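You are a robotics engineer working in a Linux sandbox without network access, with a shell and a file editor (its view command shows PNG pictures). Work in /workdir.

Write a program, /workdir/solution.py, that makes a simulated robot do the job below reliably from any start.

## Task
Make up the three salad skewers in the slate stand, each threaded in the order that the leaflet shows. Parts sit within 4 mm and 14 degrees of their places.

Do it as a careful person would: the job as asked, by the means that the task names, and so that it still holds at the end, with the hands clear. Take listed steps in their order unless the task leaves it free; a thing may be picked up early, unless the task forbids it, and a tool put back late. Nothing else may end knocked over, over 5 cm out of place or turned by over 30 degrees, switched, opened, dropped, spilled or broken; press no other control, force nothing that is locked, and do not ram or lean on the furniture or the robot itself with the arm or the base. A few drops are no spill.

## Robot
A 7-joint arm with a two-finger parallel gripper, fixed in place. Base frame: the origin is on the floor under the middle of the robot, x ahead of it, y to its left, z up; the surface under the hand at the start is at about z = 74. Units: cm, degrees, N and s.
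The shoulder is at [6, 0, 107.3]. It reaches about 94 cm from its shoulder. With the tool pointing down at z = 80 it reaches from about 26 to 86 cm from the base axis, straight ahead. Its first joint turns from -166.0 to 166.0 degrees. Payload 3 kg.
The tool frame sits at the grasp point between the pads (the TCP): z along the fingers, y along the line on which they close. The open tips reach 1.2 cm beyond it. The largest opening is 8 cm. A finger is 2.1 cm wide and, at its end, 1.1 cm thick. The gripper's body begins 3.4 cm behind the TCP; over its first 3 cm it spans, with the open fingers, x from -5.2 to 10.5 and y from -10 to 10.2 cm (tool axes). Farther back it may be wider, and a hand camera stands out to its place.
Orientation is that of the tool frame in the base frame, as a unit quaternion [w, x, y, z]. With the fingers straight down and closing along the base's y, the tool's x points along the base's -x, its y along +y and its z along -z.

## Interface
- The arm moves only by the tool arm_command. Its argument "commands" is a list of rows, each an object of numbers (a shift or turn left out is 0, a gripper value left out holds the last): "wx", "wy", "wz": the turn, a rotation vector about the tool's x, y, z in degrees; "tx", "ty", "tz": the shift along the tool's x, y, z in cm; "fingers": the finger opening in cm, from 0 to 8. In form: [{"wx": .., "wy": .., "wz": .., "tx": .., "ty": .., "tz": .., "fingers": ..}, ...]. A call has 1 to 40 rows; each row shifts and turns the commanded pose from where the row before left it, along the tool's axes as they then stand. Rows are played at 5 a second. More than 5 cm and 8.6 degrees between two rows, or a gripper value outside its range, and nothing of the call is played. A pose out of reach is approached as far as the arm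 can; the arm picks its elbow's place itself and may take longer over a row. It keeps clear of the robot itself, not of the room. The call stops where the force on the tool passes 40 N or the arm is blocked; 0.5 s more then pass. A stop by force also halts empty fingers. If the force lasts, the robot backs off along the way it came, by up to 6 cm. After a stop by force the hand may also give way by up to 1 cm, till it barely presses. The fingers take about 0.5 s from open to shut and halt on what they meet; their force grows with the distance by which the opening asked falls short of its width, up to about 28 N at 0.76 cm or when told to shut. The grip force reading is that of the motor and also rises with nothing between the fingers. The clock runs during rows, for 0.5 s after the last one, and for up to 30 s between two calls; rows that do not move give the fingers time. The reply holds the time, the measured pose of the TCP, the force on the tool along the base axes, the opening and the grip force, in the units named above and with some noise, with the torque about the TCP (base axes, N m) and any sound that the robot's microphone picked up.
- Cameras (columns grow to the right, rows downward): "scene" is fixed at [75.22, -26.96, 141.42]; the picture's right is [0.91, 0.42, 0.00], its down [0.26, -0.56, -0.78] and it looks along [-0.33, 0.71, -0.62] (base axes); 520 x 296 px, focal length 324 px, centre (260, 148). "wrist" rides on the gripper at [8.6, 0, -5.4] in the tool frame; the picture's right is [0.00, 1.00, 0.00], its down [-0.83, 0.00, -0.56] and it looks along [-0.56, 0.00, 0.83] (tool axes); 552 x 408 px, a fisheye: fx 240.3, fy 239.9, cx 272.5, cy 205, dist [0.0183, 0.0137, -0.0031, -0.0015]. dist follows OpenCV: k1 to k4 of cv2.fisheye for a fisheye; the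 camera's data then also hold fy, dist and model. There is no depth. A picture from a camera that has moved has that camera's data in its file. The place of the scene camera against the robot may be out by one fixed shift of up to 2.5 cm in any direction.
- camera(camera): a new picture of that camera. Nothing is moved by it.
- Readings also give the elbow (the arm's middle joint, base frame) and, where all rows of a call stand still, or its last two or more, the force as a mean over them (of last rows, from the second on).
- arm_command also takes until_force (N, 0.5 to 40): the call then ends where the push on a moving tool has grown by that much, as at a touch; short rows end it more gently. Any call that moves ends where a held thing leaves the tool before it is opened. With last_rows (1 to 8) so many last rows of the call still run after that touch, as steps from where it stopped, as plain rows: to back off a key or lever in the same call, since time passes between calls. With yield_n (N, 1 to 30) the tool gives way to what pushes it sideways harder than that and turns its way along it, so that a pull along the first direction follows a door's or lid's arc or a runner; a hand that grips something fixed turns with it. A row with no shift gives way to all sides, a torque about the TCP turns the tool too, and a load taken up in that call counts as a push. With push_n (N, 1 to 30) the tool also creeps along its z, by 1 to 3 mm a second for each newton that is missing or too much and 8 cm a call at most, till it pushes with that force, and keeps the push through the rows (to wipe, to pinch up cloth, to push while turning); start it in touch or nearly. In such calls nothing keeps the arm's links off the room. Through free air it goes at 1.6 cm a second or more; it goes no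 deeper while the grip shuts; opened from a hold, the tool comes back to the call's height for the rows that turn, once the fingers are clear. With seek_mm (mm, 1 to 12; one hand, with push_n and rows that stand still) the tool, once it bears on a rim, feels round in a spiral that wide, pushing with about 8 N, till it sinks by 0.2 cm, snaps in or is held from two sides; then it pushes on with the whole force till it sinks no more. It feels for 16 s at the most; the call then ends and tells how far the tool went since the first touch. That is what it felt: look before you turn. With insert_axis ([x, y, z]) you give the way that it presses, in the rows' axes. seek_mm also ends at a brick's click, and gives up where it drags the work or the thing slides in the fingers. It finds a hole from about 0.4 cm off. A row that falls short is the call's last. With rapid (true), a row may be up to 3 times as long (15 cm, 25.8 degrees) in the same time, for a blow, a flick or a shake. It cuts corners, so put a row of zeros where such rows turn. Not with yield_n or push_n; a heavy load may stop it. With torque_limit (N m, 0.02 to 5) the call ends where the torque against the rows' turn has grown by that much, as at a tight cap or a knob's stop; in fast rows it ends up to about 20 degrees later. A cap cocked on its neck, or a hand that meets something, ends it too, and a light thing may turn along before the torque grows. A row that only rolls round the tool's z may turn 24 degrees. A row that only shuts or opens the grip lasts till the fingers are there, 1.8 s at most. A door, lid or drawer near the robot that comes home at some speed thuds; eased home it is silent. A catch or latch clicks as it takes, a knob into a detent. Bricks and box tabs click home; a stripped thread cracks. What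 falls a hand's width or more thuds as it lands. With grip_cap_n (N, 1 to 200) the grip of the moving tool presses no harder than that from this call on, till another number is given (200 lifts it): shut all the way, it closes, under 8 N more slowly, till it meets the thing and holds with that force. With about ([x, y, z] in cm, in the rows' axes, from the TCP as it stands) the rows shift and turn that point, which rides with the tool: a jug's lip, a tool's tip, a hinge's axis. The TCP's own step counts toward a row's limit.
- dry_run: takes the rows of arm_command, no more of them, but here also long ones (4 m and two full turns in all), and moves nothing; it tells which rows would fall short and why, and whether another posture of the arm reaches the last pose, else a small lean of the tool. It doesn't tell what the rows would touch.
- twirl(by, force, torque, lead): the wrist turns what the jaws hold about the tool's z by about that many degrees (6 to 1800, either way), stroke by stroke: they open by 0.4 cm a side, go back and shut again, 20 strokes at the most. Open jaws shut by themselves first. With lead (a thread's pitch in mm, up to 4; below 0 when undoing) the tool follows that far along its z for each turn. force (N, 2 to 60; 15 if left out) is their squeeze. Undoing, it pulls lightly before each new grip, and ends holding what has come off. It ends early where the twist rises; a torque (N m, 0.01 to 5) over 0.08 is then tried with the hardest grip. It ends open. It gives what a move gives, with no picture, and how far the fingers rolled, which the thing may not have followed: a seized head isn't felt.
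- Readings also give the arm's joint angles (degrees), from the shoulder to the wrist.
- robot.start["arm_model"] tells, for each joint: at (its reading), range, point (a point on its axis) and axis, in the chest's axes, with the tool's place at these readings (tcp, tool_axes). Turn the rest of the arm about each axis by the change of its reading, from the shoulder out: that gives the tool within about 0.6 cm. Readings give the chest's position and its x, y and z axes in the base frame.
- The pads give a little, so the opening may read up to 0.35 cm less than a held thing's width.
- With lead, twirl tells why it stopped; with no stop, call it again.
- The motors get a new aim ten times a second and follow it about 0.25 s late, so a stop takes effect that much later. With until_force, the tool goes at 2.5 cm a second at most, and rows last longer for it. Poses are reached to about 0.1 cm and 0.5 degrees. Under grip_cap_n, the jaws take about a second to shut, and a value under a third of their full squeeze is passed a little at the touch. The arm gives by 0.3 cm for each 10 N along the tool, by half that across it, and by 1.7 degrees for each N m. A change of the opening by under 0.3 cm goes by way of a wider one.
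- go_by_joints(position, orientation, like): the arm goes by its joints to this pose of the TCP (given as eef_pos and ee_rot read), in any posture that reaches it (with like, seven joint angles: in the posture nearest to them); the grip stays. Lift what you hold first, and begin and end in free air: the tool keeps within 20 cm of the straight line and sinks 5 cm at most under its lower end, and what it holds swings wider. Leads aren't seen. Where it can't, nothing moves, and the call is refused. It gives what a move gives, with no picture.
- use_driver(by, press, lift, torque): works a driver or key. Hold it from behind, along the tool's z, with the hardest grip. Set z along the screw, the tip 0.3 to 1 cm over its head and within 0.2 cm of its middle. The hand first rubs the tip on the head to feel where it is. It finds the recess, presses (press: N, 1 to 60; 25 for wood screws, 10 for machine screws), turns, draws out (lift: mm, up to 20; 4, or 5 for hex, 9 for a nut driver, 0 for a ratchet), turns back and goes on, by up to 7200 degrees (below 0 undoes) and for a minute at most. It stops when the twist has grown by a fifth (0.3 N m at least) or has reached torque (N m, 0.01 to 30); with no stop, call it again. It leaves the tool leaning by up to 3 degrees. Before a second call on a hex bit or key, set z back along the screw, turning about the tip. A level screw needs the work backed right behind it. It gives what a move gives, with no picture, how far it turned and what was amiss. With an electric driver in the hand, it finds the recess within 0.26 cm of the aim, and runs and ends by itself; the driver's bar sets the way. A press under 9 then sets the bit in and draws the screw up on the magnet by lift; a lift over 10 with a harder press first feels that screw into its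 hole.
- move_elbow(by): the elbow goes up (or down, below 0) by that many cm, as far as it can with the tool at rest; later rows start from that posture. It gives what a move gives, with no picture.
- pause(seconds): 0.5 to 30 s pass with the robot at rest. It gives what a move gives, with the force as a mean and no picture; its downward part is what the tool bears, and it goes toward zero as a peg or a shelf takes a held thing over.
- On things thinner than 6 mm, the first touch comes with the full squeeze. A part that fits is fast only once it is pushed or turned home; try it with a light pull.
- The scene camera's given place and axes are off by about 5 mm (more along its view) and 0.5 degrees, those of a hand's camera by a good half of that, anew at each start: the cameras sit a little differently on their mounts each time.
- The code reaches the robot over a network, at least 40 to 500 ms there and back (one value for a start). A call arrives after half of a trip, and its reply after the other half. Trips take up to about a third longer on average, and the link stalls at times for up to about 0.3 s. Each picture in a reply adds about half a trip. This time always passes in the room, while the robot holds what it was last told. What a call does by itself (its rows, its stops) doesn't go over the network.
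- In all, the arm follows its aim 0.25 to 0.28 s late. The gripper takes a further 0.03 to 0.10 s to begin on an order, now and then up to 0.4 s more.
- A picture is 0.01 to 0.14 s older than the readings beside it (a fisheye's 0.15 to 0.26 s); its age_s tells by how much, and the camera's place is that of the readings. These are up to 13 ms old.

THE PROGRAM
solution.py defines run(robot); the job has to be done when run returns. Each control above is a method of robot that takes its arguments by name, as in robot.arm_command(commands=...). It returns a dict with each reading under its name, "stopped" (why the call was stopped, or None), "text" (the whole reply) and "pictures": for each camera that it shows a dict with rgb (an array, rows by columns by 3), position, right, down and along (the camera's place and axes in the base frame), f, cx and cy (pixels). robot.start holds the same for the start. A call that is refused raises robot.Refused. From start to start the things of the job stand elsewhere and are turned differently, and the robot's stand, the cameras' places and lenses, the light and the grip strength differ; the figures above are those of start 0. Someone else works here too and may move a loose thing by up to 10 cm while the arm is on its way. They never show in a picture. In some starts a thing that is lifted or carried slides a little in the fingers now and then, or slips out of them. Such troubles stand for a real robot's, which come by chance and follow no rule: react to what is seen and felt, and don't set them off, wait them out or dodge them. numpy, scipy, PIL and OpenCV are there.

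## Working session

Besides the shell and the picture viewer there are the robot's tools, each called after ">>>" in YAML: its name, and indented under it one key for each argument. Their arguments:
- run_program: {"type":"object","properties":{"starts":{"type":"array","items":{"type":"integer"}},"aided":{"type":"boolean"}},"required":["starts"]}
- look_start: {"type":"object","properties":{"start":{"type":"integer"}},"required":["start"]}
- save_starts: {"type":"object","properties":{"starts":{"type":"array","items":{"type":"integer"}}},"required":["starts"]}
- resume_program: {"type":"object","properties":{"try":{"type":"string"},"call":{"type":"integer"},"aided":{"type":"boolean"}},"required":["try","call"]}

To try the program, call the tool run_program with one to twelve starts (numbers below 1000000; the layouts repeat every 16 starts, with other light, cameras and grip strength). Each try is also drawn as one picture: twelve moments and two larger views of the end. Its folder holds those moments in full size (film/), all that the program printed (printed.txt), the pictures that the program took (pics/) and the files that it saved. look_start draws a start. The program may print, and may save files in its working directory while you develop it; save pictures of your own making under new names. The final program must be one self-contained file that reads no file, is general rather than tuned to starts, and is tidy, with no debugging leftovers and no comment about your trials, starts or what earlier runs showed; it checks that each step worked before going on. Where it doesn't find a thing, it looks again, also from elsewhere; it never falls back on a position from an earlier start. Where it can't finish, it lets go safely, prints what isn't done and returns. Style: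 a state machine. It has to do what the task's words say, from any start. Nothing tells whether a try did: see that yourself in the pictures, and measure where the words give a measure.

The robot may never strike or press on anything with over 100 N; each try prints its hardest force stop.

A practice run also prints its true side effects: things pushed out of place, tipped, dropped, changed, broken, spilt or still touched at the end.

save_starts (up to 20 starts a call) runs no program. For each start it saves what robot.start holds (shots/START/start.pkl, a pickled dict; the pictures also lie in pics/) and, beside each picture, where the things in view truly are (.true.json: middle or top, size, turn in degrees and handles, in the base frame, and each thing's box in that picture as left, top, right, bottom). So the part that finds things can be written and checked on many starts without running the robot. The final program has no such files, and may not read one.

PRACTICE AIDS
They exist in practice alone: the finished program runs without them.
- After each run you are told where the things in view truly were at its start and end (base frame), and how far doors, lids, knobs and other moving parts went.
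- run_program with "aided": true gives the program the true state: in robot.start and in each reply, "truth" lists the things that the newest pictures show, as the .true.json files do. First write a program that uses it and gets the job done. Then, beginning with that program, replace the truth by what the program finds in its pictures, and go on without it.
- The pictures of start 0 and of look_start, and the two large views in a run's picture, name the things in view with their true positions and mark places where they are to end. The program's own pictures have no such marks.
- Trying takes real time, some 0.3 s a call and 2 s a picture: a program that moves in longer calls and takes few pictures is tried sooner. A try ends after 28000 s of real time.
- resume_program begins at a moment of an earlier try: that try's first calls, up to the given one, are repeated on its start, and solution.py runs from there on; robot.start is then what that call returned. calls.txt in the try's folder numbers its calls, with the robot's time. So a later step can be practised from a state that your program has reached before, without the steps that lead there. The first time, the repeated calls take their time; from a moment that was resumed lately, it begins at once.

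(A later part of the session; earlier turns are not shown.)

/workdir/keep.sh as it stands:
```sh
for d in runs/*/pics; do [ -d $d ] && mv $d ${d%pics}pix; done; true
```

>>> run_program:
  starts: [100,115,104,111,114,294,225,239,270,273,316,235]

```text
start 100: the program ran to its end; ended at 1024 s after 666 calls; force stops 0; side effects: none; picture: runs/034_start100/film.png
truly, at the start (base frame, cm): steel skewer middle [-2.0, 71.3, 82.5], turned 77.0 degrees; steel skewer middle [-1.0, 75.7, 82.5], turned 77.0 degrees; steel skewer middle [0.1, 80.1, 82.5], turned 77.0 degrees; cucumber chunk middle [26.5, 54.9, 74.7], turned 20.0 degrees; cheese cube middle [24.3, 61.2, 75.0], turned -30.0 degrees; cherry tomato middle [23.9, 28.4, 75.2], turned 140.0 degrees; carrot chunk middle [45.5, 20.9, 75.8], turned 37.0 degrees; black olive middle [28.7, 60.1, 75.0], turned -140.0 degrees; carrot chunk middle [67.8, 46.2, 74.6], turned -83.0 degrees; cherry tomato middle [65.5, 28.7, 75.1], turned -127.0 degrees; cucumber chunk middle [36.1, 61.4, 74.7], turned -57.0 degrees; black olive middle [34.2, 50.4, 76.2], turned 152.0 degrees; cheese cube middle [48.7, 52.5, 75.0], turned 86.0 degrees; cheese cube middle [32.5, 20.9, 75.0], turned 2.0 degrees; black olive middle [36.3, 30.8, 76.2], turned -105.0 degrees; carrot chunk middle [33.8, 34.1, 75.8], turned 144.0 degrees
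truly, at the end (base frame, cm): steel skewer middle [8.5, 62.2, 82.5], turned 135.0 degrees; cucumber chunk middle [19.8, 51.0, 85.1], turned -70.0 degrees; cheese cube middle [8.5, 62.2, 81.4], turned -46.0 degrees; black olive middle [8.5, 62.3, 87.0], turned -102.0 degrees; carrot chunk middle [8.5, 62.1, 85.3], turned -8.0 degrees; cherry tomato middle [19.8, 50.9, 86.9], turned -37.0 degrees; cucumber chunk middle [14.1, 56.5, 83.3], turned 158.0 degrees; black olive middle [14.1, 56.5, 85.0], turned 67.0 degrees; cheese cube middle [14.2, 56.6, 87.1], turned 45.0 degrees; cheese cube middle [19.8, 50.9, 80.0], turned -45.0 degrees; carrot chunk middle [14.2, 56.5, 79.6], turned 63.0 degrees; cucumber chunk middle [8.5, 62.2, 79.7], turned -114.0 degrees; cherry tomato middle [8.5, 62.2, 83.5], turned 163.0 degrees; slate stand middle [14.1, 56.6, 75.7], turned -45.0 degrees; white garnish board middle [40.7, 36.4, 74.6], turned -45.0 degrees; skewer leaflet middle [39.4, 81.1, 87.3], turned -42.0 degrees
[666] The three skewers are made up. 1

start 115: the program ran to its end; ended at 1302 s after 650 calls; force stops 0; side effects: none; picture: runs/034_start115/film.png
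truly, at the start (base frame, cm): steel skewer middle [4.9, 76.8, 82.5], turned 42.0 degrees; steel skewer middle [8.3, 79.8, 82.5], turned 42.0 degrees; steel skewer middle [11.7, 82.8, 82.5], turned 42.0 degrees; cucumber chunk middle [65.1, 33.0, 75.9], turned 44.0 degrees; cheese cube middle [55.7, 48.9, 76.2], turned 134.0 degrees; cherry tomato middle [21.3, 53.0, 75.1], turned -166.0 degrees; carrot chunk middle [66.1, 62.4, 74.6], turned 115.0 degrees; black olive middle [41.4, 24.3, 75.0], turned 68.0 degrees; carrot chunk middle [53.4, 37.0, 75.8], turned 56.0 degrees; cherry tomato middle [40.7, 48.2, 76.3], turned -61.0 degrees; cucumber chunk middle [35.7, 42.8, 75.9], turned -146.0 degrees; black olive middle [37.1, 29.8, 75.0], turned -109.0 degrees; cheese cube middle [69.9, 34.3, 75.0], turned 98.0 degrees; cheese cube middle [49.2, 48.1, 76.2], turned -93.0 degrees; black olive middle [45.3, 32.2, 76.2], turned -177.0 degrees; carrot chunk middle [24.9, 46.4, 74.6], turned 104.0 degrees
truly, at the end (base frame, cm): steel skewer middle [19.1, 65.8, 82.5], turned -45.0 degrees; cucumber chunk middle [19.1, 65.8, 79.7], turned 109.0 degrees; cheese cube middle [19.1, 65.7, 81.4], turned -135.0 degrees; cherry tomato middle [30.4, 54.5, 86.9], turned -75.0 degrees; carrot chunk middle [19.1, 65.8, 85.3], turned 168.0 degrees; black olive middle [19.1, 65.8, 87.0], turned -82.0 degrees; cucumber chunk middle [24.8, 60.1, 83.3], turned 124.0 degrees; black olive middle [24.8, 60.0, 85.0], turned 86.0 degrees; cheese cube middle [24.8, 60.0, 87.1], turned -45.0 degrees; cheese cube middle [30.4, 54.5, 80.0], turned -45.0 degrees; carrot chunk middle [24.8, 60.1, 79.6], turned 95.0 degrees; cucumber chunk middle [30.4, 54.5, 85.1], turned 80.0 degrees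; cherry tomato middle [19.1, 65.8, 83.5], turned -34.0 degrees; slate stand middle [24.7, 60.1, 75.7], turned -45.0 degrees; white garnish board middle [51.3, 40.0, 74.6], turned -45.0 degrees; skewer leaflet middle [50.8, 84.2, 87.3], turned -46.0 degrees
[650] The three skewers are made up. 1

start 104: the program ran to its end; ended at 1102 s after 731 calls; force stops 0; side effects: none; picture: runs/034_start104/film.png
truly, at the start (base frame, cm): steel skewer middle [10.2, 59.0, 82.5], turned 38.0 degrees; steel skewer middle [13.7, 61.8, 82.5], turned 38.0 degrees; steel skewer middle [17.2, 64.5, 82.5], turned 38.0 degrees; cucumber chunk middle [44.2, 53.0, 74.7], turned 99.0 degrees; cheese cube middle [53.2, 11.6, 76.2], turned 128.0 degrees; cherry tomato middle [38.0, 38.7, 75.3], turned -18.0 degrees; carrot chunk middle [52.4, 31.7, 75.8], turned 149.0 degrees; black olive middle [36.8, 50.6, 75.0], turned 107.0 degrees; carrot chunk middle [57.0, 20.1, 75.8], turned 154.0 degrees; cherry tomato middle [54.7, 47.2, 76.3], turned -40.0 degrees; cucumber chunk middle [78.6, 33.8, 74.7], turned -67.0 degrees; black olive middle [65.4, 12.2, 74.9], turned 43.0 degrees; cheese cube middle [35.2, 25.0, 75.0], turned 140.0 degrees; cheese cube middle [46.1, 14.3, 75.0], turned 99.0 degrees; black olive middle [67.1, 27.6, 76.2], turned 93.0 degrees; carrot chunk middle [55.4, 39.4, 75.8], turned 128.0 degrees
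truly, at the end (base frame, cm): steel skewer middle [22.6, 55.2, 82.5], turned 135.0 degrees; cucumber chunk middle [22.6, 55.1, 79.7], turned 49.0 degrees; cheese cube middle [22.6, 55.1, 81.4], turned -136.0 degrees; cherry tomato middle [33.9, 43.9, 86.9], turned 68.0 degrees; carrot chunk middle [28.2, 49.4, 79.6], turned -119.0 degrees; black olive middle [22.7, 55.1, 87.0], turned 152.0 degrees; cucumber chunk middle [28.2, 49.4, 83.3], turned 154.0 degrees; black olive middle [28.2, 49.5, 85.0], turned 64.0 degrees; cheese cube middle [28.2, 49.5, 87.1], turned 135.0 degrees; cheese cube middle [33.9, 43.8, 80.0], turned 135.0 degrees; carrot chunk middle [22.6, 55.1, 85.3], turned -146.0 degrees; cucumber chunk middle [33.9, 43.9, 85.1], turned -140.0 degrees; cherry tomato middle [22.7, 55.1, 83.5], turned 82.0 degrees; slate stand middle [28.3, 49.5, 75.7], turned -45.0 degrees; white garnish board middle [54.4, 30.1, 74.6], turned -44.0 degrees; white skewer holder middle [13.7, 61.7, 75.7], turned 38.0 degrees
[731] The three skewers are made up. 1

start 111: the program ran to its end; ended at 1318 s after 765 calls; force stops 0; side effects: none; picture: runs/034_start111/film.png
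truly, at the start (base frame, cm): steel skewer middle [0.0, 69.8, 82.5], turned 15.0 degrees; steel skewer middle [4.3, 71.0, 82.5], turned 15.0 degrees; steel skewer middle [8.7, 72.1, 82.5], turned 15.0 degrees; cucumber chunk middle [32.0, 44.6, 74.7], turned -169.0 degrees; cheese cube middle [44.1, 31.7, 76.2], turned 157.0 degrees; cherry tomato middle [58.8, 40.9, 75.1], turned 44.0 degrees; carrot chunk middle [20.6, 71.0, 74.6], turned 7.0 degrees; black olive middle [4.0, 42.9, 75.0], turned 99.0 degrees; carrot chunk middle [18.1, 35.1, 74.6], turned -76.0 degrees; cherry tomato middle [55.2, 13.5, 75.2], turned -148.0 degrees; cucumber chunk middle [51.3, 27.3, 75.9], turned -137.0 degrees; black olive middle [10.0, 40.7, 75.0], turned 2.0 degrees; cheese cube middle [62.6, 32.0, 75.0], turned 23.0 degrees; cheese cube middle [19.7, 25.7, 75.0], turned 36.0 degrees; black olive middle [33.9, 34.5, 76.2], turned -39.0 degrees; carrot chunk middle [34.8, 9.5, 74.6], turned -139.0 degrees
truly, at the end (base frame, cm): steel skewer middle [8.5, 55.2, 82.5], turned 135.0 degrees; cucumber chunk middle [8.5, 55.1, 79.7], turned 96.0 degrees; cheese cube middle [8.6, 55.2, 81.4], turned -135.0 degrees; cherry tomato middle [19.9, 43.9, 86.9], turned 133.0 degrees; carrot chunk middle [8.5, 55.2, 85.3], turned -23.0 degrees; cherry tomato middle [14.1, 49.5, 81.4], turned -142.0 degrees; cucumber chunk middle [19.8, 43.8, 85.1], turned -48.0 degrees; black olive middle [14.2, 49.5, 85.0], turned -3.0 degrees; cheese cube middle [14.0, 49.5, 87.1], turned 45.0 degrees; cheese cube middle [19.7, 43.8, 80.0], turned -135.0 degrees; black olive middle [8.5, 55.2, 87.0], turned -113.0 degrees; carrot chunk middle [14.1, 49.5, 79.6], turned -156.0 degrees; cucumber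 chunk middle [14.1, 49.5, 83.3], turned 136.0 degrees; cherry tomato middle [8.4, 55.1, 83.5], turned -16.0 degrees; slate stand middle [14.1, 49.5, 75.7], turned -45.0 degrees; white garnish board middle [40.7, 29.3, 74.6], turned -45.0 degrees
[765] The three skewers are made up. 1

start 114: the program ran to its end; ended at 893 s after 566 calls; force stops 0; side effects: none; picture: runs/034_start114/film.png
truly, at the start (base frame, cm): steel skewer middle [9.5, 71.8, 82.5], turned 11.0 degrees; steel skewer middle [13.9, 72.6, 82.5], turned 11.0 degrees; steel skewer middle [18.3, 73.5, 82.5], turned 11.0 degrees; cucumber chunk middle [54.9, 16.1, 75.9], turned 70.0 degrees; cheese cube middle [45.5, 53.5, 75.0], turned -128.0 degrees; cherry tomato middle [75.1, 35.8, 75.1], turned -163.0 degrees; carrot chunk middle [23.3, 67.8, 74.6], turned -1.0 degrees; black olive middle [14.7, 48.5, 75.0], turned 75.0 degrees; carrot chunk middle [50.9, 44.4, 75.8], turned -163.0 degrees; cherry tomato middle [37.3, 55.6, 75.1], turned 167.0 degrees; cucumber chunk middle [35.3, 33.2, 75.9], turned -160.0 degrees; black olive middle [60.2, 44.8, 76.2], turned -57.0 degrees; cheese cube middle [65.1, 33.1, 76.2], turned -140.0 degrees; cheese cube middle [43.2, 49.3, 75.0], turned 173.0 degrees; black olive middle [25.7, 32.5, 75.0], turned 118.0 degrees; carrot chunk middle [38.2, 23.4, 75.3], turned 126.0 degrees
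truly, at the end (base frame, cm): steel skewer middle [19.1, 58.7, 82.5], turned -45.0 degrees; cucumber chunk middle [19.1, 58.6, 79.7], turned -22.0 degrees; cheese cube middle [24.7, 53.0, 87.1], turned 134.0 degrees; cherry tomato middle [30.5, 47.4, 86.9], turned -88.0 degrees; black olive middle [19.1, 58.6, 87.0], turned 62.0 degrees; carrot chunk middle [19.0, 58.7, 85.3], turned 107.0 degrees; cucumber chunk middle [30.5, 47.4, 85.1], turned 124.0 degrees; cheese cube middle [30.5, 47.3, 80.0], turned 124.0 degrees; cheese cube middle [19.1, 58.7, 81.4], turned 135.0 degrees; black olive middle [24.7, 53.1, 85.0], turned 113.0 degrees; carrot chunk middle [24.7, 53.0, 79.6], turned 33.0 degrees; cucumber chunk middle [24.8, 53.1, 83.3], turned 155.0 degrees; cherry tomato middle [19.1, 58.7, 83.5], turned -90.0 degrees; slate stand middle [24.7, 53.0, 75.7], turned -45.0 degrees; white garnish board middle [51.3, 32.9, 74.6], turned -45.0 degrees; skewer leaflet middle [50.6, 78.4, 87.3], turned -55.0 degrees
[566] The three skewers are made up. 1

start 294: the program ran to its end; ended at 1046 s after 613 calls; force stops 0; side effects: none; picture: runs/034_start294/film.png
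truly, at the start (base frame, cm): steel skewer middle [2.8, 71.7, 82.5], turned 73.0 degrees; steel skewer middle [4.2, 76.0, 82.5], turned 73.0 degrees; steel skewer middle [5.5, 80.2, 82.5], turned 73.0 degrees; cucumber chunk middle [39.1, 46.1, 75.9], turned 20.0 degrees; cheese cube middle [11.1, 41.1, 75.0], turned -65.0 degrees; cherry tomato middle [28.2, 24.3, 75.1], turned 116.0 degrees; carrot chunk middle [37.7, 30.3, 75.8], turned 167.0 degrees; black olive middle [40.7, 25.1, 76.2], turned 70.0 degrees; carrot chunk middle [16.2, 44.2, 74.6], turned -158.0 degrees; cherry tomato middle [27.9, 68.9, 75.1], turned 25.0 degrees; cucumber chunk middle [57.9, 41.9, 74.7], turned 135.0 degrees; black olive middle [34.6, 57.8, 75.0], turned 109.0 degrees; cheese cube middle [34.7, 36.7, 76.2], turned 116.0 degrees; cheese cube middle [36.7, 53.0, 76.2], turned -67.0 degrees; black olive middle [39.9, 35.5, 76.2], turned -26.0 degrees; carrot chunk middle [28.0, 41.6, 75.8], turned -52.0 degrees
truly, at the end (base frame, cm): steel skewer middle [8.5, 62.2, 82.5], turned -45.0 degrees; cucumber chunk middle [8.4, 62.2, 79.7], turned -68.0 degrees; cheese cube middle [8.5, 62.2, 81.4], turned -45.0 degrees; carrot chunk middle [8.5, 62.3, 85.3], turned 115.0 degrees; cherry tomato middle [19.8, 50.9, 86.9], turned 15.0 degrees; cucumber chunk middle [14.2, 56.6, 83.3], turned 130.0 degrees; black olive middle [8.4, 62.2, 87.0], turned 61.0 degrees; cheese cube middle [19.8, 51.0, 80.0], turned 44.0 degrees; cheese cube middle [14.2, 56.5, 87.1], turned -135.0 degrees; black olive middle [14.2, 56.6, 85.0], turned -117.0 degrees; carrot chunk middle [14.1, 56.6, 79.6], turned -112.0 degrees; cucumber chunk middle [19.7, 50.9, 85.1], turned -19.0 degrees; cherry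 tomato middle [8.4, 62.3, 83.5], turned 173.0 degrees; slate stand middle [14.1, 56.6, 75.7], turned -45.0 degrees; skewer leaflet middle [41.9, 75.1, 87.3], turned -42.0 degrees; white garnish board middle [39.3, 36.8, 74.6], turned -45.0 degrees
[613] The three skewers are made up. 1

start 225: the program ran to its end; ended at 991 s after 593 calls; force stops 0; side effects: none; picture: runs/034_start225/film.png
truly, at the start (base frame, cm): steel skewer middle [1.0, 75.4, 82.5], turned 64.0 degrees; steel skewer middle [2.9, 79.5, 82.5], turned 64.0 degrees; steel skewer middle [4.9, 83.5, 82.5], turned 64.0 degrees; cucumber chunk middle [33.2, 63.7, 74.7], turned 146.0 degrees; cheese cube middle [28.7, 38.7, 75.0], turned 171.0 degrees; cherry tomato middle [50.3, 40.0, 76.3], turned 110.0 degrees; carrot chunk middle [33.5, 75.4, 74.6], turned -33.0 degrees; black olive middle [41.1, 27.6, 75.0], turned -70.0 degrees; carrot chunk middle [43.5, 40.9, 75.8], turned 8.0 degrees; cherry tomato middle [40.0, 56.3, 76.3], turned -42.0 degrees; cucumber chunk middle [35.6, 42.0, 75.9], turned 125.0 degrees; black olive middle [61.1, 38.6, 76.2], turned 155.0 degrees; cheese cube middle [64.0, 51.3, 75.0], turned 92.0 degrees; cheese cube middle [57.5, 48.7, 76.2], turned -29.0 degrees; black olive middle [49.0, 58.1, 76.2], turned 115.0 degrees; carrot chunk middle [61.9, 46.7, 75.8], turned 177.0 degrees
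truly, at the end (base frame, cm): steel skewer middle [15.6, 69.3, 82.5], turned 135.0 degrees; cucumber chunk middle [15.5, 69.3, 79.7], turned 62.0 degrees; cheese cube middle [26.9, 57.9, 80.0], turned 134.0 degrees; cherry tomato middle [26.8, 58.0, 86.9], turned -158.0 degrees; carrot chunk middle [21.2, 63.6, 79.6], turned 177.0 degrees; black olive middle [15.6, 69.3, 87.0], turned -69.0 degrees; carrot chunk middle [26.9, 58.0, 83.7], turned -82.0 degrees; cherry tomato middle [21.3, 63.6, 81.4], turned -133.0 degrees; cucumber chunk middle [21.2, 63.6, 83.3], turned 33.0 degrees; black olive middle [21.2, 63.7, 85.0], turned 70.0 degrees; cheese cube middle [21.2, 63.7, 87.1], turned 135.0 degrees; cheese cube middle [15.5, 69.3, 81.4], turned 46.0 degrees; black olive middle [27.0, 58.0, 82.0], turned 57.0 degrees; carrot chunk middle [15.6, 69.2, 85.3], turned -149.0 degrees; cucumber chunk middle [26.8, 57.9, 85.1], turned 11.0 degrees; cherry tomato middle [15.6, 69.3, 83.5], turned -177.0 degrees
[593] The three skewers are made up. 1

start 239: the program ran to its end; ended at 1293 s after 726 calls; force stops 0; side effects: none; picture: runs/034_start239/film.png
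truly, at the start (base frame, cm): steel skewer middle [0.0, 69.8, 82.5], turned 15.0 degrees; steel skewer middle [4.3, 71.0, 82.5], turned 15.0 degrees; steel skewer middle [8.7, 72.1, 82.5], turned 15.0 degrees; cucumber chunk middle [32.0, 44.6, 74.7], turned -169.0 degrees; cheese cube middle [44.1, 31.7, 76.2], turned 157.0 degrees; cherry tomato middle [58.8, 40.9, 75.1], turned 44.0 degrees; carrot chunk middle [20.6, 71.0, 74.6], turned 7.0 degrees; black olive middle [4.0, 42.9, 75.0], turned 99.0 degrees; carrot chunk middle [18.1, 35.1, 74.6], turned -76.0 degrees; cherry tomato middle [55.2, 13.5, 75.2], turned -148.0 degrees; cucumber chunk middle [51.3, 27.3, 75.9], turned -137.0 degrees; black olive middle [10.0, 40.7, 75.0], turned 2.0 degrees; cheese cube middle [62.6, 32.0, 75.0], turned 23.0 degrees; cheese cube middle [19.7, 25.7, 75.0], turned 36.0 degrees; black olive middle [33.9, 34.5, 76.2], turned -39.0 degrees; carrot chunk middle [34.8, 9.5, 74.6], turned -139.0 degrees
truly, at the end (base frame, cm): steel skewer middle [8.5, 55.2, 82.5], turned 135.0 degrees; cucumber chunk middle [14.1, 49.6, 83.3], turned 97.0 degrees; cheese cube middle [8.6, 55.2, 81.4], turned 45.0 degrees; cherry tomato middle [19.9, 43.9, 86.9], turned -45.0 degrees; carrot chunk middle [8.6, 55.2, 85.3], turned -151.0 degrees; cherry tomato middle [14.2, 49.6, 81.4], turned -173.0 degrees; cucumber chunk middle [19.9, 43.9, 85.1], turned 116.0 degrees; black olive middle [8.6, 55.2, 87.0], turned -155.0 degrees; cheese cube middle [14.2, 49.6, 87.1], turned -135.0 degrees; cheese cube middle [19.9, 43.9, 80.0], turned 135.0 degrees; black olive middle [14.2, 49.6, 85.0], turned -114.0 degrees; carrot chunk middle [14.2, 49.5, 79.6], turned -140.0 degrees; cucumber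 chunk middle [8.6, 55.1, 79.7], turned 136.0 degrees; cherry tomato middle [8.5, 55.2, 83.5], turned -22.0 degrees; slate stand middle [14.1, 49.5, 75.7], turned -45.0 degrees; white garnish board middle [40.7, 29.3, 74.6], turned -45.0 degrees
[726] The three skewers are made up. 1

start 270: the program ran to its end; ended at 985 s after 690 calls; force stops 0; side effects: none; picture: runs/034_start270/film.png
truly, at the start (base frame, cm): steel skewer middle [48.3, 56.7, 82.5], turned 13.0 degrees; steel skewer middle [52.7, 57.7, 82.5], turned 13.0 degrees; steel skewer middle [57.1, 58.7, 82.5], turned 13.0 degrees; cucumber chunk middle [64.7, 12.9, 75.9], turned 95.0 degrees; cheese cube middle [62.0, -6.6, 76.2], turned 19.0 degrees; cherry tomato middle [41.8, 3.8, 75.1], turned -37.0 degrees; carrot chunk middle [70.8, 26.3, 74.6], turned 25.0 degrees; black olive middle [57.0, -12.8, 76.2], turned 2.0 degrees; carrot chunk middle [48.8, 9.8, 75.8], turned -2.0 degrees; cherry tomato middle [68.7, -18.0, 75.3], turned -130.0 degrees; cucumber chunk middle [79.3, -5.2, 74.7], turned 13.0 degrees; black olive middle [78.6, 5.3, 75.0], turned -25.0 degrees; cheese cube middle [69.9, 19.3, 75.0], turned 8.0 degrees; cheese cube middle [67.3, -3.0, 76.2], turned -89.0 degrees; black olive middle [44.3, 18.2, 75.0], turned -3.0 degrees; carrot chunk middle [49.2, 18.7, 75.2], turned 6.0 degrees
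truly, at the end (base frame, cm): steel skewer middle [55.0, 43.0, 82.5], turned -90.0 degrees; steel skewer middle [55.0, 27.0, 82.5], turned 90.0 degrees; cucumber chunk middle [55.1, 43.0, 79.7], turned 5.0 degrees; cheese cube middle [55.1, 27.0, 80.0], turned 90.0 degrees; cherry tomato middle [55.0, 34.9, 81.4], turned -68.0 degrees; carrot chunk middle [54.9, 34.9, 79.6], turned -68.0 degrees; black olive middle [55.0, 43.0, 87.0], turned 119.0 degrees; carrot chunk middle [54.9, 27.0, 83.7], turned -48.0 degrees; cherry tomato middle [55.0, 43.0, 83.5], turned -158.0 degrees; cucumber chunk middle [55.1, 27.0, 85.1], turned -88.0 degrees; black olive middle [55.0, 27.0, 82.0], turned -29.0 degrees; cheese cube middle [54.9, 35.0, 87.1], turned -90.0 degrees; cheese cube middle [55.0, 43.0, 81.4], turned 180.0 degrees; black olive middle [55.0, 35.0, 85.0], turned -108.0 degrees; carrot chunk middle [55.0, 43.0, 85.3], turned -23.0 degrees; cucumber chunk middle [55.0, 35.0, 83.3], turned -168.0 degrees
[690] The three skewers are made up. 1

start 273: the program ran to its end; ended at 993 s after 648 calls; force stops 0; side effects: none; picture: runs/034_start273/film.png
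truly, at the start (base frame, cm): steel skewer middle [1.0, 75.4, 82.5], turned 64.0 degrees; steel skewer middle [2.9, 79.5, 82.5], turned 64.0 degrees; steel skewer middle [4.9, 83.5, 82.5], turned 64.0 degrees; cucumber chunk middle [33.2, 63.7, 74.7], turned 146.0 degrees; cheese cube middle [28.7, 38.7, 75.0], turned 171.0 degrees; cherry tomato middle [50.3, 40.0, 76.3], turned 110.0 degrees; carrot chunk middle [33.5, 75.4, 74.6], turned -33.0 degrees; black olive middle [41.1, 27.6, 75.0], turned -70.0 degrees; carrot chunk middle [43.5, 40.9, 75.8], turned 8.0 degrees; cherry tomato middle [40.0, 56.3, 76.3], turned -42.0 degrees; cucumber chunk middle [35.6, 42.0, 75.9], turned 125.0 degrees; black olive middle [61.1, 38.6, 76.2], turned 155.0 degrees; cheese cube middle [64.0, 51.3, 75.0], turned 92.0 degrees; cheese cube middle [57.5, 48.7, 76.2], turned -30.0 degrees; black olive middle [49.0, 58.1, 76.2], turned 115.0 degrees; carrot chunk middle [61.9, 46.7, 75.8], turned 177.0 degrees
truly, at the end (base frame, cm): steel skewer middle [15.5, 69.3, 82.5], turned 135.0 degrees; cucumber chunk middle [26.8, 57.9, 85.1], turned 61.0 degrees; cheese cube middle [26.9, 58.0, 80.0], turned 135.0 degrees; cherry tomato middle [26.8, 57.9, 86.9], turned -159.0 degrees; carrot chunk middle [15.5, 69.2, 85.3], turned 176.0 degrees; black olive middle [15.5, 69.3, 87.0], turned 113.0 degrees; carrot chunk middle [21.2, 63.6, 79.6], turned 99.0 degrees; cherry tomato middle [15.6, 69.3, 83.5], turned -132.0 degrees; cucumber chunk middle [15.5, 69.2, 79.7], turned 32.0 degrees; black olive middle [21.2, 63.7, 85.0], turned -116.0 degrees; cheese cube middle [21.2, 63.7, 87.1], turned 135.0 degrees; cheese cube middle [15.6, 69.3, 81.4], turned 47.0 degrees; black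 olive middle [26.9, 58.0, 82.0], turned 66.0 degrees; carrot chunk middle [26.9, 58.0, 83.7], turned -148.0 degrees; cucumber chunk middle [21.2, 63.7, 83.3], turned -168.0 degrees; cherry tomato middle [21.2, 63.7, 81.4], turned -13.0 degrees
[648] The three skewers are made up. 1

start 316: the program ran to its end; ended at 1006 s after 657 calls; force stops 0; side effects: none; picture: runs/034_start316/film.png
truly, at the start (base frame, cm): steel skewer middle [18.6, 69.8, 82.5], turned 53.0 degrees; steel skewer middle [21.3, 73.4, 82.5], turned 53.0 degrees; steel skewer middle [24.0, 77.0, 82.5], turned 53.0 degrees; cucumber chunk middle [50.2, 44.1, 75.9], turned 37.0 degrees; cheese cube middle [68.1, 40.7, 75.0], turned 72.0 degrees; cherry tomato middle [32.0, 27.2, 75.1], turned 124.0 degrees; carrot chunk middle [43.8, 60.0, 74.6], turned -34.0 degrees; black olive middle [45.2, 15.5, 75.0], turned -67.0 degrees; carrot chunk middle [63.9, 19.4, 75.8], turned 151.0 degrees; cherry tomato middle [56.4, 19.9, 76.3], turned 9.0 degrees; cucumber chunk middle [72.8, 26.6, 75.9], turned -75.0 degrees; black olive middle [45.6, 53.4, 75.0], turned 75.0 degrees; cheese cube middle [27.3, 41.2, 75.0], turned -105.0 degrees; cheese cube middle [64.7, 38.4, 76.2], turned 150.0 degrees; black olive middle [73.0, 34.6, 75.0], turned 158.0 degrees; carrot chunk middle [44.9, 38.7, 75.8], turned 51.0 degrees
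truly, at the end (base frame, cm): steel skewer middle [22.6, 55.1, 82.5], turned -45.0 degrees; steel skewer middle [28.3, 49.5, 82.5], turned -45.0 degrees; cucumber chunk middle [22.6, 55.1, 79.7], turned 127.0 degrees; cheese cube middle [28.3, 49.6, 87.1], turned 46.0 degrees; cherry tomato middle [34.0, 44.0, 86.9], turned -68.0 degrees; carrot chunk middle [34.0, 43.9, 83.7], turned -68.0 degrees; black olive middle [34.0, 43.9, 82.0], turned -75.0 degrees; carrot chunk middle [28.3, 49.6, 79.6], turned 63.0 degrees; cherry tomato middle [28.4, 49.5, 81.4], turned -80.0 degrees; cucumber chunk middle [34.1, 43.9, 85.1], turned -157.0 degrees; black olive middle [28.3, 49.5, 85.0], turned 7.0 degrees; cheese cube middle [34.1, 43.9, 80.0], turned -44.0 degrees; cheese cube middle [22.6, 55.1, 81.4], turned 136.0 degrees; black olive middle [22.7, 55.1, 87.0], turned 158.0 degrees; carrot chunk middle [22.7, 55.1, 85.3], turned -22.0 degrees; cucumber chunk middle [28.2, 49.5, 83.3], turned -102.0 degrees
[657] The three skewers are made up. 1

start 235: the program ran to its end; ended at 1468 s after 875 calls; force stops 0; side effects: none; picture: runs/034_start235/film.png
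truly, at the start (base frame, cm): steel skewer middle [11.9, 69.3, 82.5], turned 79.0 degrees; steel skewer middle [12.7, 73.7, 82.5], turned 79.0 degrees; steel skewer middle [13.6, 78.1, 82.5], turned 79.0 degrees; cucumber chunk middle [43.9, 58.3, 74.7], turned -47.0 degrees; cheese cube middle [53.7, 52.3, 76.2], turned -137.0 degrees; cherry tomato middle [68.1, 20.3, 75.2], turned -85.0 degrees; carrot chunk middle [67.7, 30.1, 75.8], turned 178.0 degrees; black olive middle [55.0, 32.1, 76.2], turned 140.0 degrees; carrot chunk middle [59.5, 16.0, 74.6], turned 33.0 degrees; cherry tomato middle [50.4, 59.6, 75.1], turned 156.0 degrees; cucumber chunk middle [62.8, 43.0, 75.9], turned -136.0 degrees; black olive middle [78.3, 44.0, 75.0], turned -132.0 degrees; cheese cube middle [51.1, 48.4, 76.2], turned 50.0 degrees; cheese cube middle [60.3, 27.1, 76.2], turned -2.0 degrees; black olive middle [75.0, 33.7, 75.0], turned -115.0 degrees; carrot chunk middle [60.2, 54.4, 75.8], turned -40.0 degrees
truly, at the end (base frame, cm): steel skewer middle [26.2, 65.8, 82.5], turned 135.0 degrees; steel skewer middle [36.6, 65.0, 76.5], turned 132.0 degrees; steel skewer middle [12.2, 78.5, 82.5], turned 85.0 degrees; cucumber chunk middle [44.3, 39.9, 75.9], turned -42.0 degrees; cheese cube middle [53.7, 52.3, 76.2], turned -137.0 degrees; cherry tomato middle [68.1, 20.3, 75.2], turned -85.0 degrees; carrot chunk middle [67.7, 30.1, 75.8], turned 178.0 degrees; black olive middle [55.0, 32.1, 76.2], turned 140.0 degrees; carrot chunk middle [59.5, 16.0, 74.6], turned 33.0 degrees; cherry tomato middle [50.4, 59.6, 75.1], turned 156.0 degrees; cucumber chunk middle [62.8, 43.0, 75.9], turned -136.0 degrees; black olive middle [78.3, 44.0, 75.0], turned -132.0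 degrees; cheese cube middle [51.1, 48.4, 76.2], turned 50.0 degrees; cheese cube middle [60.3, 27.1, 76.2], turned -2.0 degrees; black olive middle [75.0, 33.7, 75.0], turned -115.0 degrees; carrot chunk middle [60.2, 54.4, 75.8], turned -40.0 degrees
[119] plant_skewer: a move was stopped: stopped in row 18: the held thing left the tool; the com 1
[201] plant_skewer: the socket isn't where it was 2
[875] Not done: the left socket lacks cucumber, cheese, tomato, carrot, olive. 13
[875] Not done: the middle socket lacks the skewer, carrot, tomato, cucumber, olive, cheese. 14
[875] Not done: the right socket lacks the skewer, cheese, olive, carrot, cucumber, tomato. 15
```

```bash
cd /workdir && sh keep.sh; grep '!!' runs/034_*/dbg.txt | cut -c1-220; cat runs/034_start235/dbg.txt | cut -c1-200
```

```text
runs/034_start100/dbg.txt:[666 p136] !! The three skewers are made up.
runs/034_start104/dbg.txt:[731 p146] !! The three skewers are made up.
runs/034_start111/dbg.txt:[765 p146] !! The three skewers are made up.
runs/034_start114/dbg.txt:[566 p133] !! The three skewers are made up.
runs/034_start115/dbg.txt:[650 p138] !! The three skewers are made up.
runs/034_start225/dbg.txt:[593 p131] !! The three skewers are made up.
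runs/034_start235/dbg.txt:[119 p26] !! plant_skewer: a move was stopped: stopped in row 18: the held thing left the tool; the commanded pose is now the measured one
runs/034_start235/dbg.txt:[201 p46] !! plant_skewer: the socket isn't where it was
runs/034_start235/dbg.txt:[289 p66] !! plant_skewer: the socket isn't where it was
runs/034_start235/dbg.txt:[298 p67] !! plant_skewer: the socket isn't where it was
runs/034_start235/dbg.txt:[428 p87] !! plant_skewer: the socket isn't where it was
runs/034_start235/dbg.txt:[437 p88] !! plant_skewer: the socket isn't where it was
runs/034_start235/dbg.txt:[564 p88] !! return_skewer: the handle doesn't find its slot
runs/034_start235/dbg.txt:[575 p89] !! plant_skewer: the socket isn't where it was
runs/034_start235/dbg.txt:[711 p89] !! return_skewer: the handle doesn't find its slot
runs/034_start235/dbg.txt:[722 p90] !! plant_skewer: the socket isn't where it was
runs/034_start235/dbg.txt:[819 p90] !! return_skewer: the handle doesn't find its slot
runs/034_start235/dbg.txt:[830 p91] !! plant_skewer: the socket isn't where it was
runs/034_start235/dbg.txt:[875 p91] !! Not done: the left socket lacks cucumber, cheese, tomato, carrot, olive.
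runs/034_start235/dbg.txt:[875 p91] !! Not done: the middle socket lacks the skewer, carrot, tomato, cucumber, olive, cheese.
runs/034_start235/dbg.txt:[875 p91] !! Not done: the right socket lacks the skewer, cheese, olive, carrot, cucumber, tomato.
runs/034_start239/dbg.txt:[726 p143] !! The three skewers are made up.
runs/034_start270/dbg.txt:[690 p137] !! The three skewers are made up.
runs/034_start273/dbg.txt:[648 p132] !! The three skewers are made up.
runs/034_start294/dbg.txt:[613 p130] !! The three skewers are made up.
runs/034_start316/dbg.txt:[657 p131] !! The three skewers are made up.
[48 p16] survey [('cucumber', np.float64(0.01)), ('tomato', np.float64(0.02)), ('carrot', np.float64(0.02)), ('olive', np.float64(0.02)), ('tomato', np.float64(0.03)), ('carrot', np.float64(0.03)), ('
[54 p18] piece cucumber [43.82 58.29 74.7 ] 0.00 2 2.00
[56 p18] grasp [43.88 58.33 75.5  40.   -5.  ] 4.58 nan
[63 p19] put [44.33 39.89 76.83 45.   -5.  ]
[86 p22] skewer [ 0.05 -0.03 12.43] [-0.01  0.14  0.  ] [-0.01  0.14  0.  ]
[90 p22] feel 0.00 0.00 0.00 2.22 2.41
[119 p26] !! plant_skewer: a move was stopped: stopped in row 18: the held thing left the tool; the commanded pose is now the measured one
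[148 p35] survey [('cucumber', np.float64(0.02)), ('tomato', np.float64(0.02)), ('carrot', np.float64(0.02)), ('carrot', np.float64(0.02)), ('tomato', np.float64(0.02)), ('cucumber', np.float64(0.03))
[197 p45] slide 0.28
[201 p46] !! plant_skewer: the socket isn't where it was
[206 p46] slide -0.29
[212 p46] feel 0.00 0.00 0.00 2.36 2.40
[243 p55] survey [('cucumber', np.float64(0.01)), ('carrot', np.float64(0.01)), ('tomato', np.float64(0.02)), ('carrot', np.float64(0.02)), ('tomato', np.float64(0.02)), ('cucumber', np.float64(0.02))
[285 p65] slide 0.28
[289 p66] !! plant_skewer: the socket isn't where it was
[294 p66] slide 0.01
[298 p67] !! plant_skewer: the socket isn't where it was
[303 p67] slide -0.28
[310 p67] feel 0.00 0.00 0.00 0.01 2.40
[318 p67] feel 0.15 0.00 0.00 -0.02 2.40
[323 p67] feel -0.15 0.00 0.00 0.04 2.40
[328 p67] feel 0.00 0.14 0.00 0.02 2.40
[333 p67] feel 0.00 -0.14 0.00 0.00 2.40
[338 p67] feel 0.15 0.14 0.00 -0.03 2.40
[342 p67] feel 0.15 -0.14 0.00 0.03 2.40
[349 p67] feel -0.15 0.14 0.00 0.04 2.40
[352 p67] feel -0.15 -0.14 0.00 2.37 2.40
[382 p76] survey [('carrot', np.float64(0.01)), ('cucumber', np.float64(0.01)), ('cucumber', np.float64(0.01)), ('olive', np.float64(0.02)), ('carrot', np.float64(0.02)), ('tomato', np.float64(0.02)),
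[424 p86] slide 0.28
[428 p87] !! plant_skewer: the socket isn't where it was
[433 p87] slide -0.01
[437 p88] !! plant_skewer: the socket isn't where it was
[442 p88] slide -0.27
[453 p88] feel 0.00 0.00 0.00 0.06 2.40
[458 p88] feel 0.15 0.00 0.00 -0.01 2.40
[467 p88] feel -0.15 0.00 0.00 0.07 2.40
[476 p88] feel 0.00 0.14 0.00 0.01 2.40
[482 p88] feel 0.00 -0.14 0.00 -0.22 2.40
[486 p88] feel 0.15 0.14 0.00 -0.19 2.40
[495 p88] feel 0.15 -0.14 0.00 -0.15 2.40
[502 p88] feel -0.15 0.14 0.00 -0.09 2.40
[507 p88] feel -0.15 -0.14 0.00 -0.14 2.40
[511 p88] feel 0.30 0.00 0.00 -0.11 2.40
[517 p88] feel -0.30 0.00 0.00 -0.16 2.40
[528 p88] feel 0.00 0.00 10.00 -0.18 2.40
[533 p88] feel 0.00 0.00 -10.00 -0.12 2.40
[544 p88] feel 0.00 0.00 20.00 -0.17 2.40
[549 p88] feel 0.00 0.00 -20.00 -0.15 2.40
[559 p88] feel 0.45 0.00 0.00 -0.15 2.40
[563 p88] feel -0.45 0.00 0.00 -0.20 2.40
[564 p88] !! return_skewer: the handle doesn't find its slot
[571 p88] slide 0.40
[575 p89] !! plant_skewer: the socket isn't where it was
[580 p89] slide -0.25
[586 p89] feel 0.00 0.00 0.00 0.11 2.40
[591 p89] feel 0.15 0.00 0.00 -0.02 2.40
[602 p89] feel -0.15 0.00 0.00 0.01 2.40
[613 p89] feel 0.00 0.14 0.00 -0.05 2.40
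[619 p89] feel 0.00 -0.14 0.00 -0.04 2.40
[623 p89] feel 0.15 0.14 0.00 -0.02 2.40
[634 p89] feel 0.15 -0.14 0.00 0.03 2.40
[645 p89] feel -0.15 0.14 0.00 -0.01 2.40
[654 p89] feel -0.15 -0.14 0.00 -0.02 2.40
[664 p89] feel 0.30 0.00 0.00 -0.04 2.40
[670 p89] feel -0.30 0.00 0.00 0.06 2.40
[677 p89] feel 0.00 0.00 10.00 0.03 2.40
[683 p89] feel 0.00 0.00 -10.00 0.05 2.40
[687 p89] feel 0.00 0.00 20.00 -0.04 2.40
[695 p89] feel 0.00 0.00 -20.00 -0.04 2.40
[700 p89] feel 0.45 0.00 0.00 -0.01 2.40
[710 p89] feel -0.45 0.00 0.00 0.01 2.40
[711 p89] !! return_skewer: the handle doesn't find its slot
[718 p89] slide 0.25
[722 p90] !! plant_skewer: the socket isn't where it was
[727 p90] slide -0.28
[734 p90] feel 0.00 0.00 0.00 -0.05 2.40
[740 p90] feel 0.15 0.00 0.00 -0.02 2.40
[744 p90] feel -0.15 0.00 0.00 -0.06 2.40
[749 p90] feel 0.00 0.14 0.00 -0.03 2.40
[753 p90] feel 0.00 -0.14 0.00 0.00 2.40
[757 p90] feel 0.15 0.14 0.00 -0.01 2.40
[761 p90] feel 0.15 -0.14 0.00 -0.01 2.40
[765 p90] feel -0.15 0.14 0.00 0.01 2.40
[776 p90] feel -0.15 -0.14 0.00 0.05 2.40
[780 p90] feel 0.30 0.00 0.00 -0.03 2.40
[787 p90] feel -0.30 0.00 0.00 0.02 2.40
[792 p90] feel 0.00 0.00 10.00 0.03 2.40
[797 p90] feel 0.00 0.00 -10.00 -0.03 2.40
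[802 p90] feel 0.00 0.00 20.00 -0.01 2.40
[809 p90] feel 0.00 0.00 -20.00 0.07 2.40
[814 p90] feel 0.45 0.00 0.00 0.07 2.40
[818 p90] feel -0.45 0.00 0.00 -0.08 2.40
[819 p90] !! return_skewer: the handle doesn't find its slot
[826 p90] slide 0.30
[830 p91] !! plant_skewer: the socket isn't where it was
[835 p91] slide -0.30
[842 p91] feel 0.00 0.00 0.00 0.00 2.40
[847 p91] feel 0.15 0.00 0.00 0.07 2.40
[857 p91] feel -0.15 0.00 0.00 -0.08 2.40
[861 p91] feel 0.00 0.14 0.00 0.00 2.40
[872 p91] feel 0.00 -0.14 0.00 2.33 2.40
[875 p91] !! Not done: the left socket lacks cucumber, cheese, tomato, carrot, olive.
[875 p91] !! Not done: the middle socket lacks the skewer, carrot, tomato, cucumber, olive, cheese.
[875 p91] !! Not done: the right socket lacks the skewer, cheese, olive, carrot, cucumber, tomato.
```

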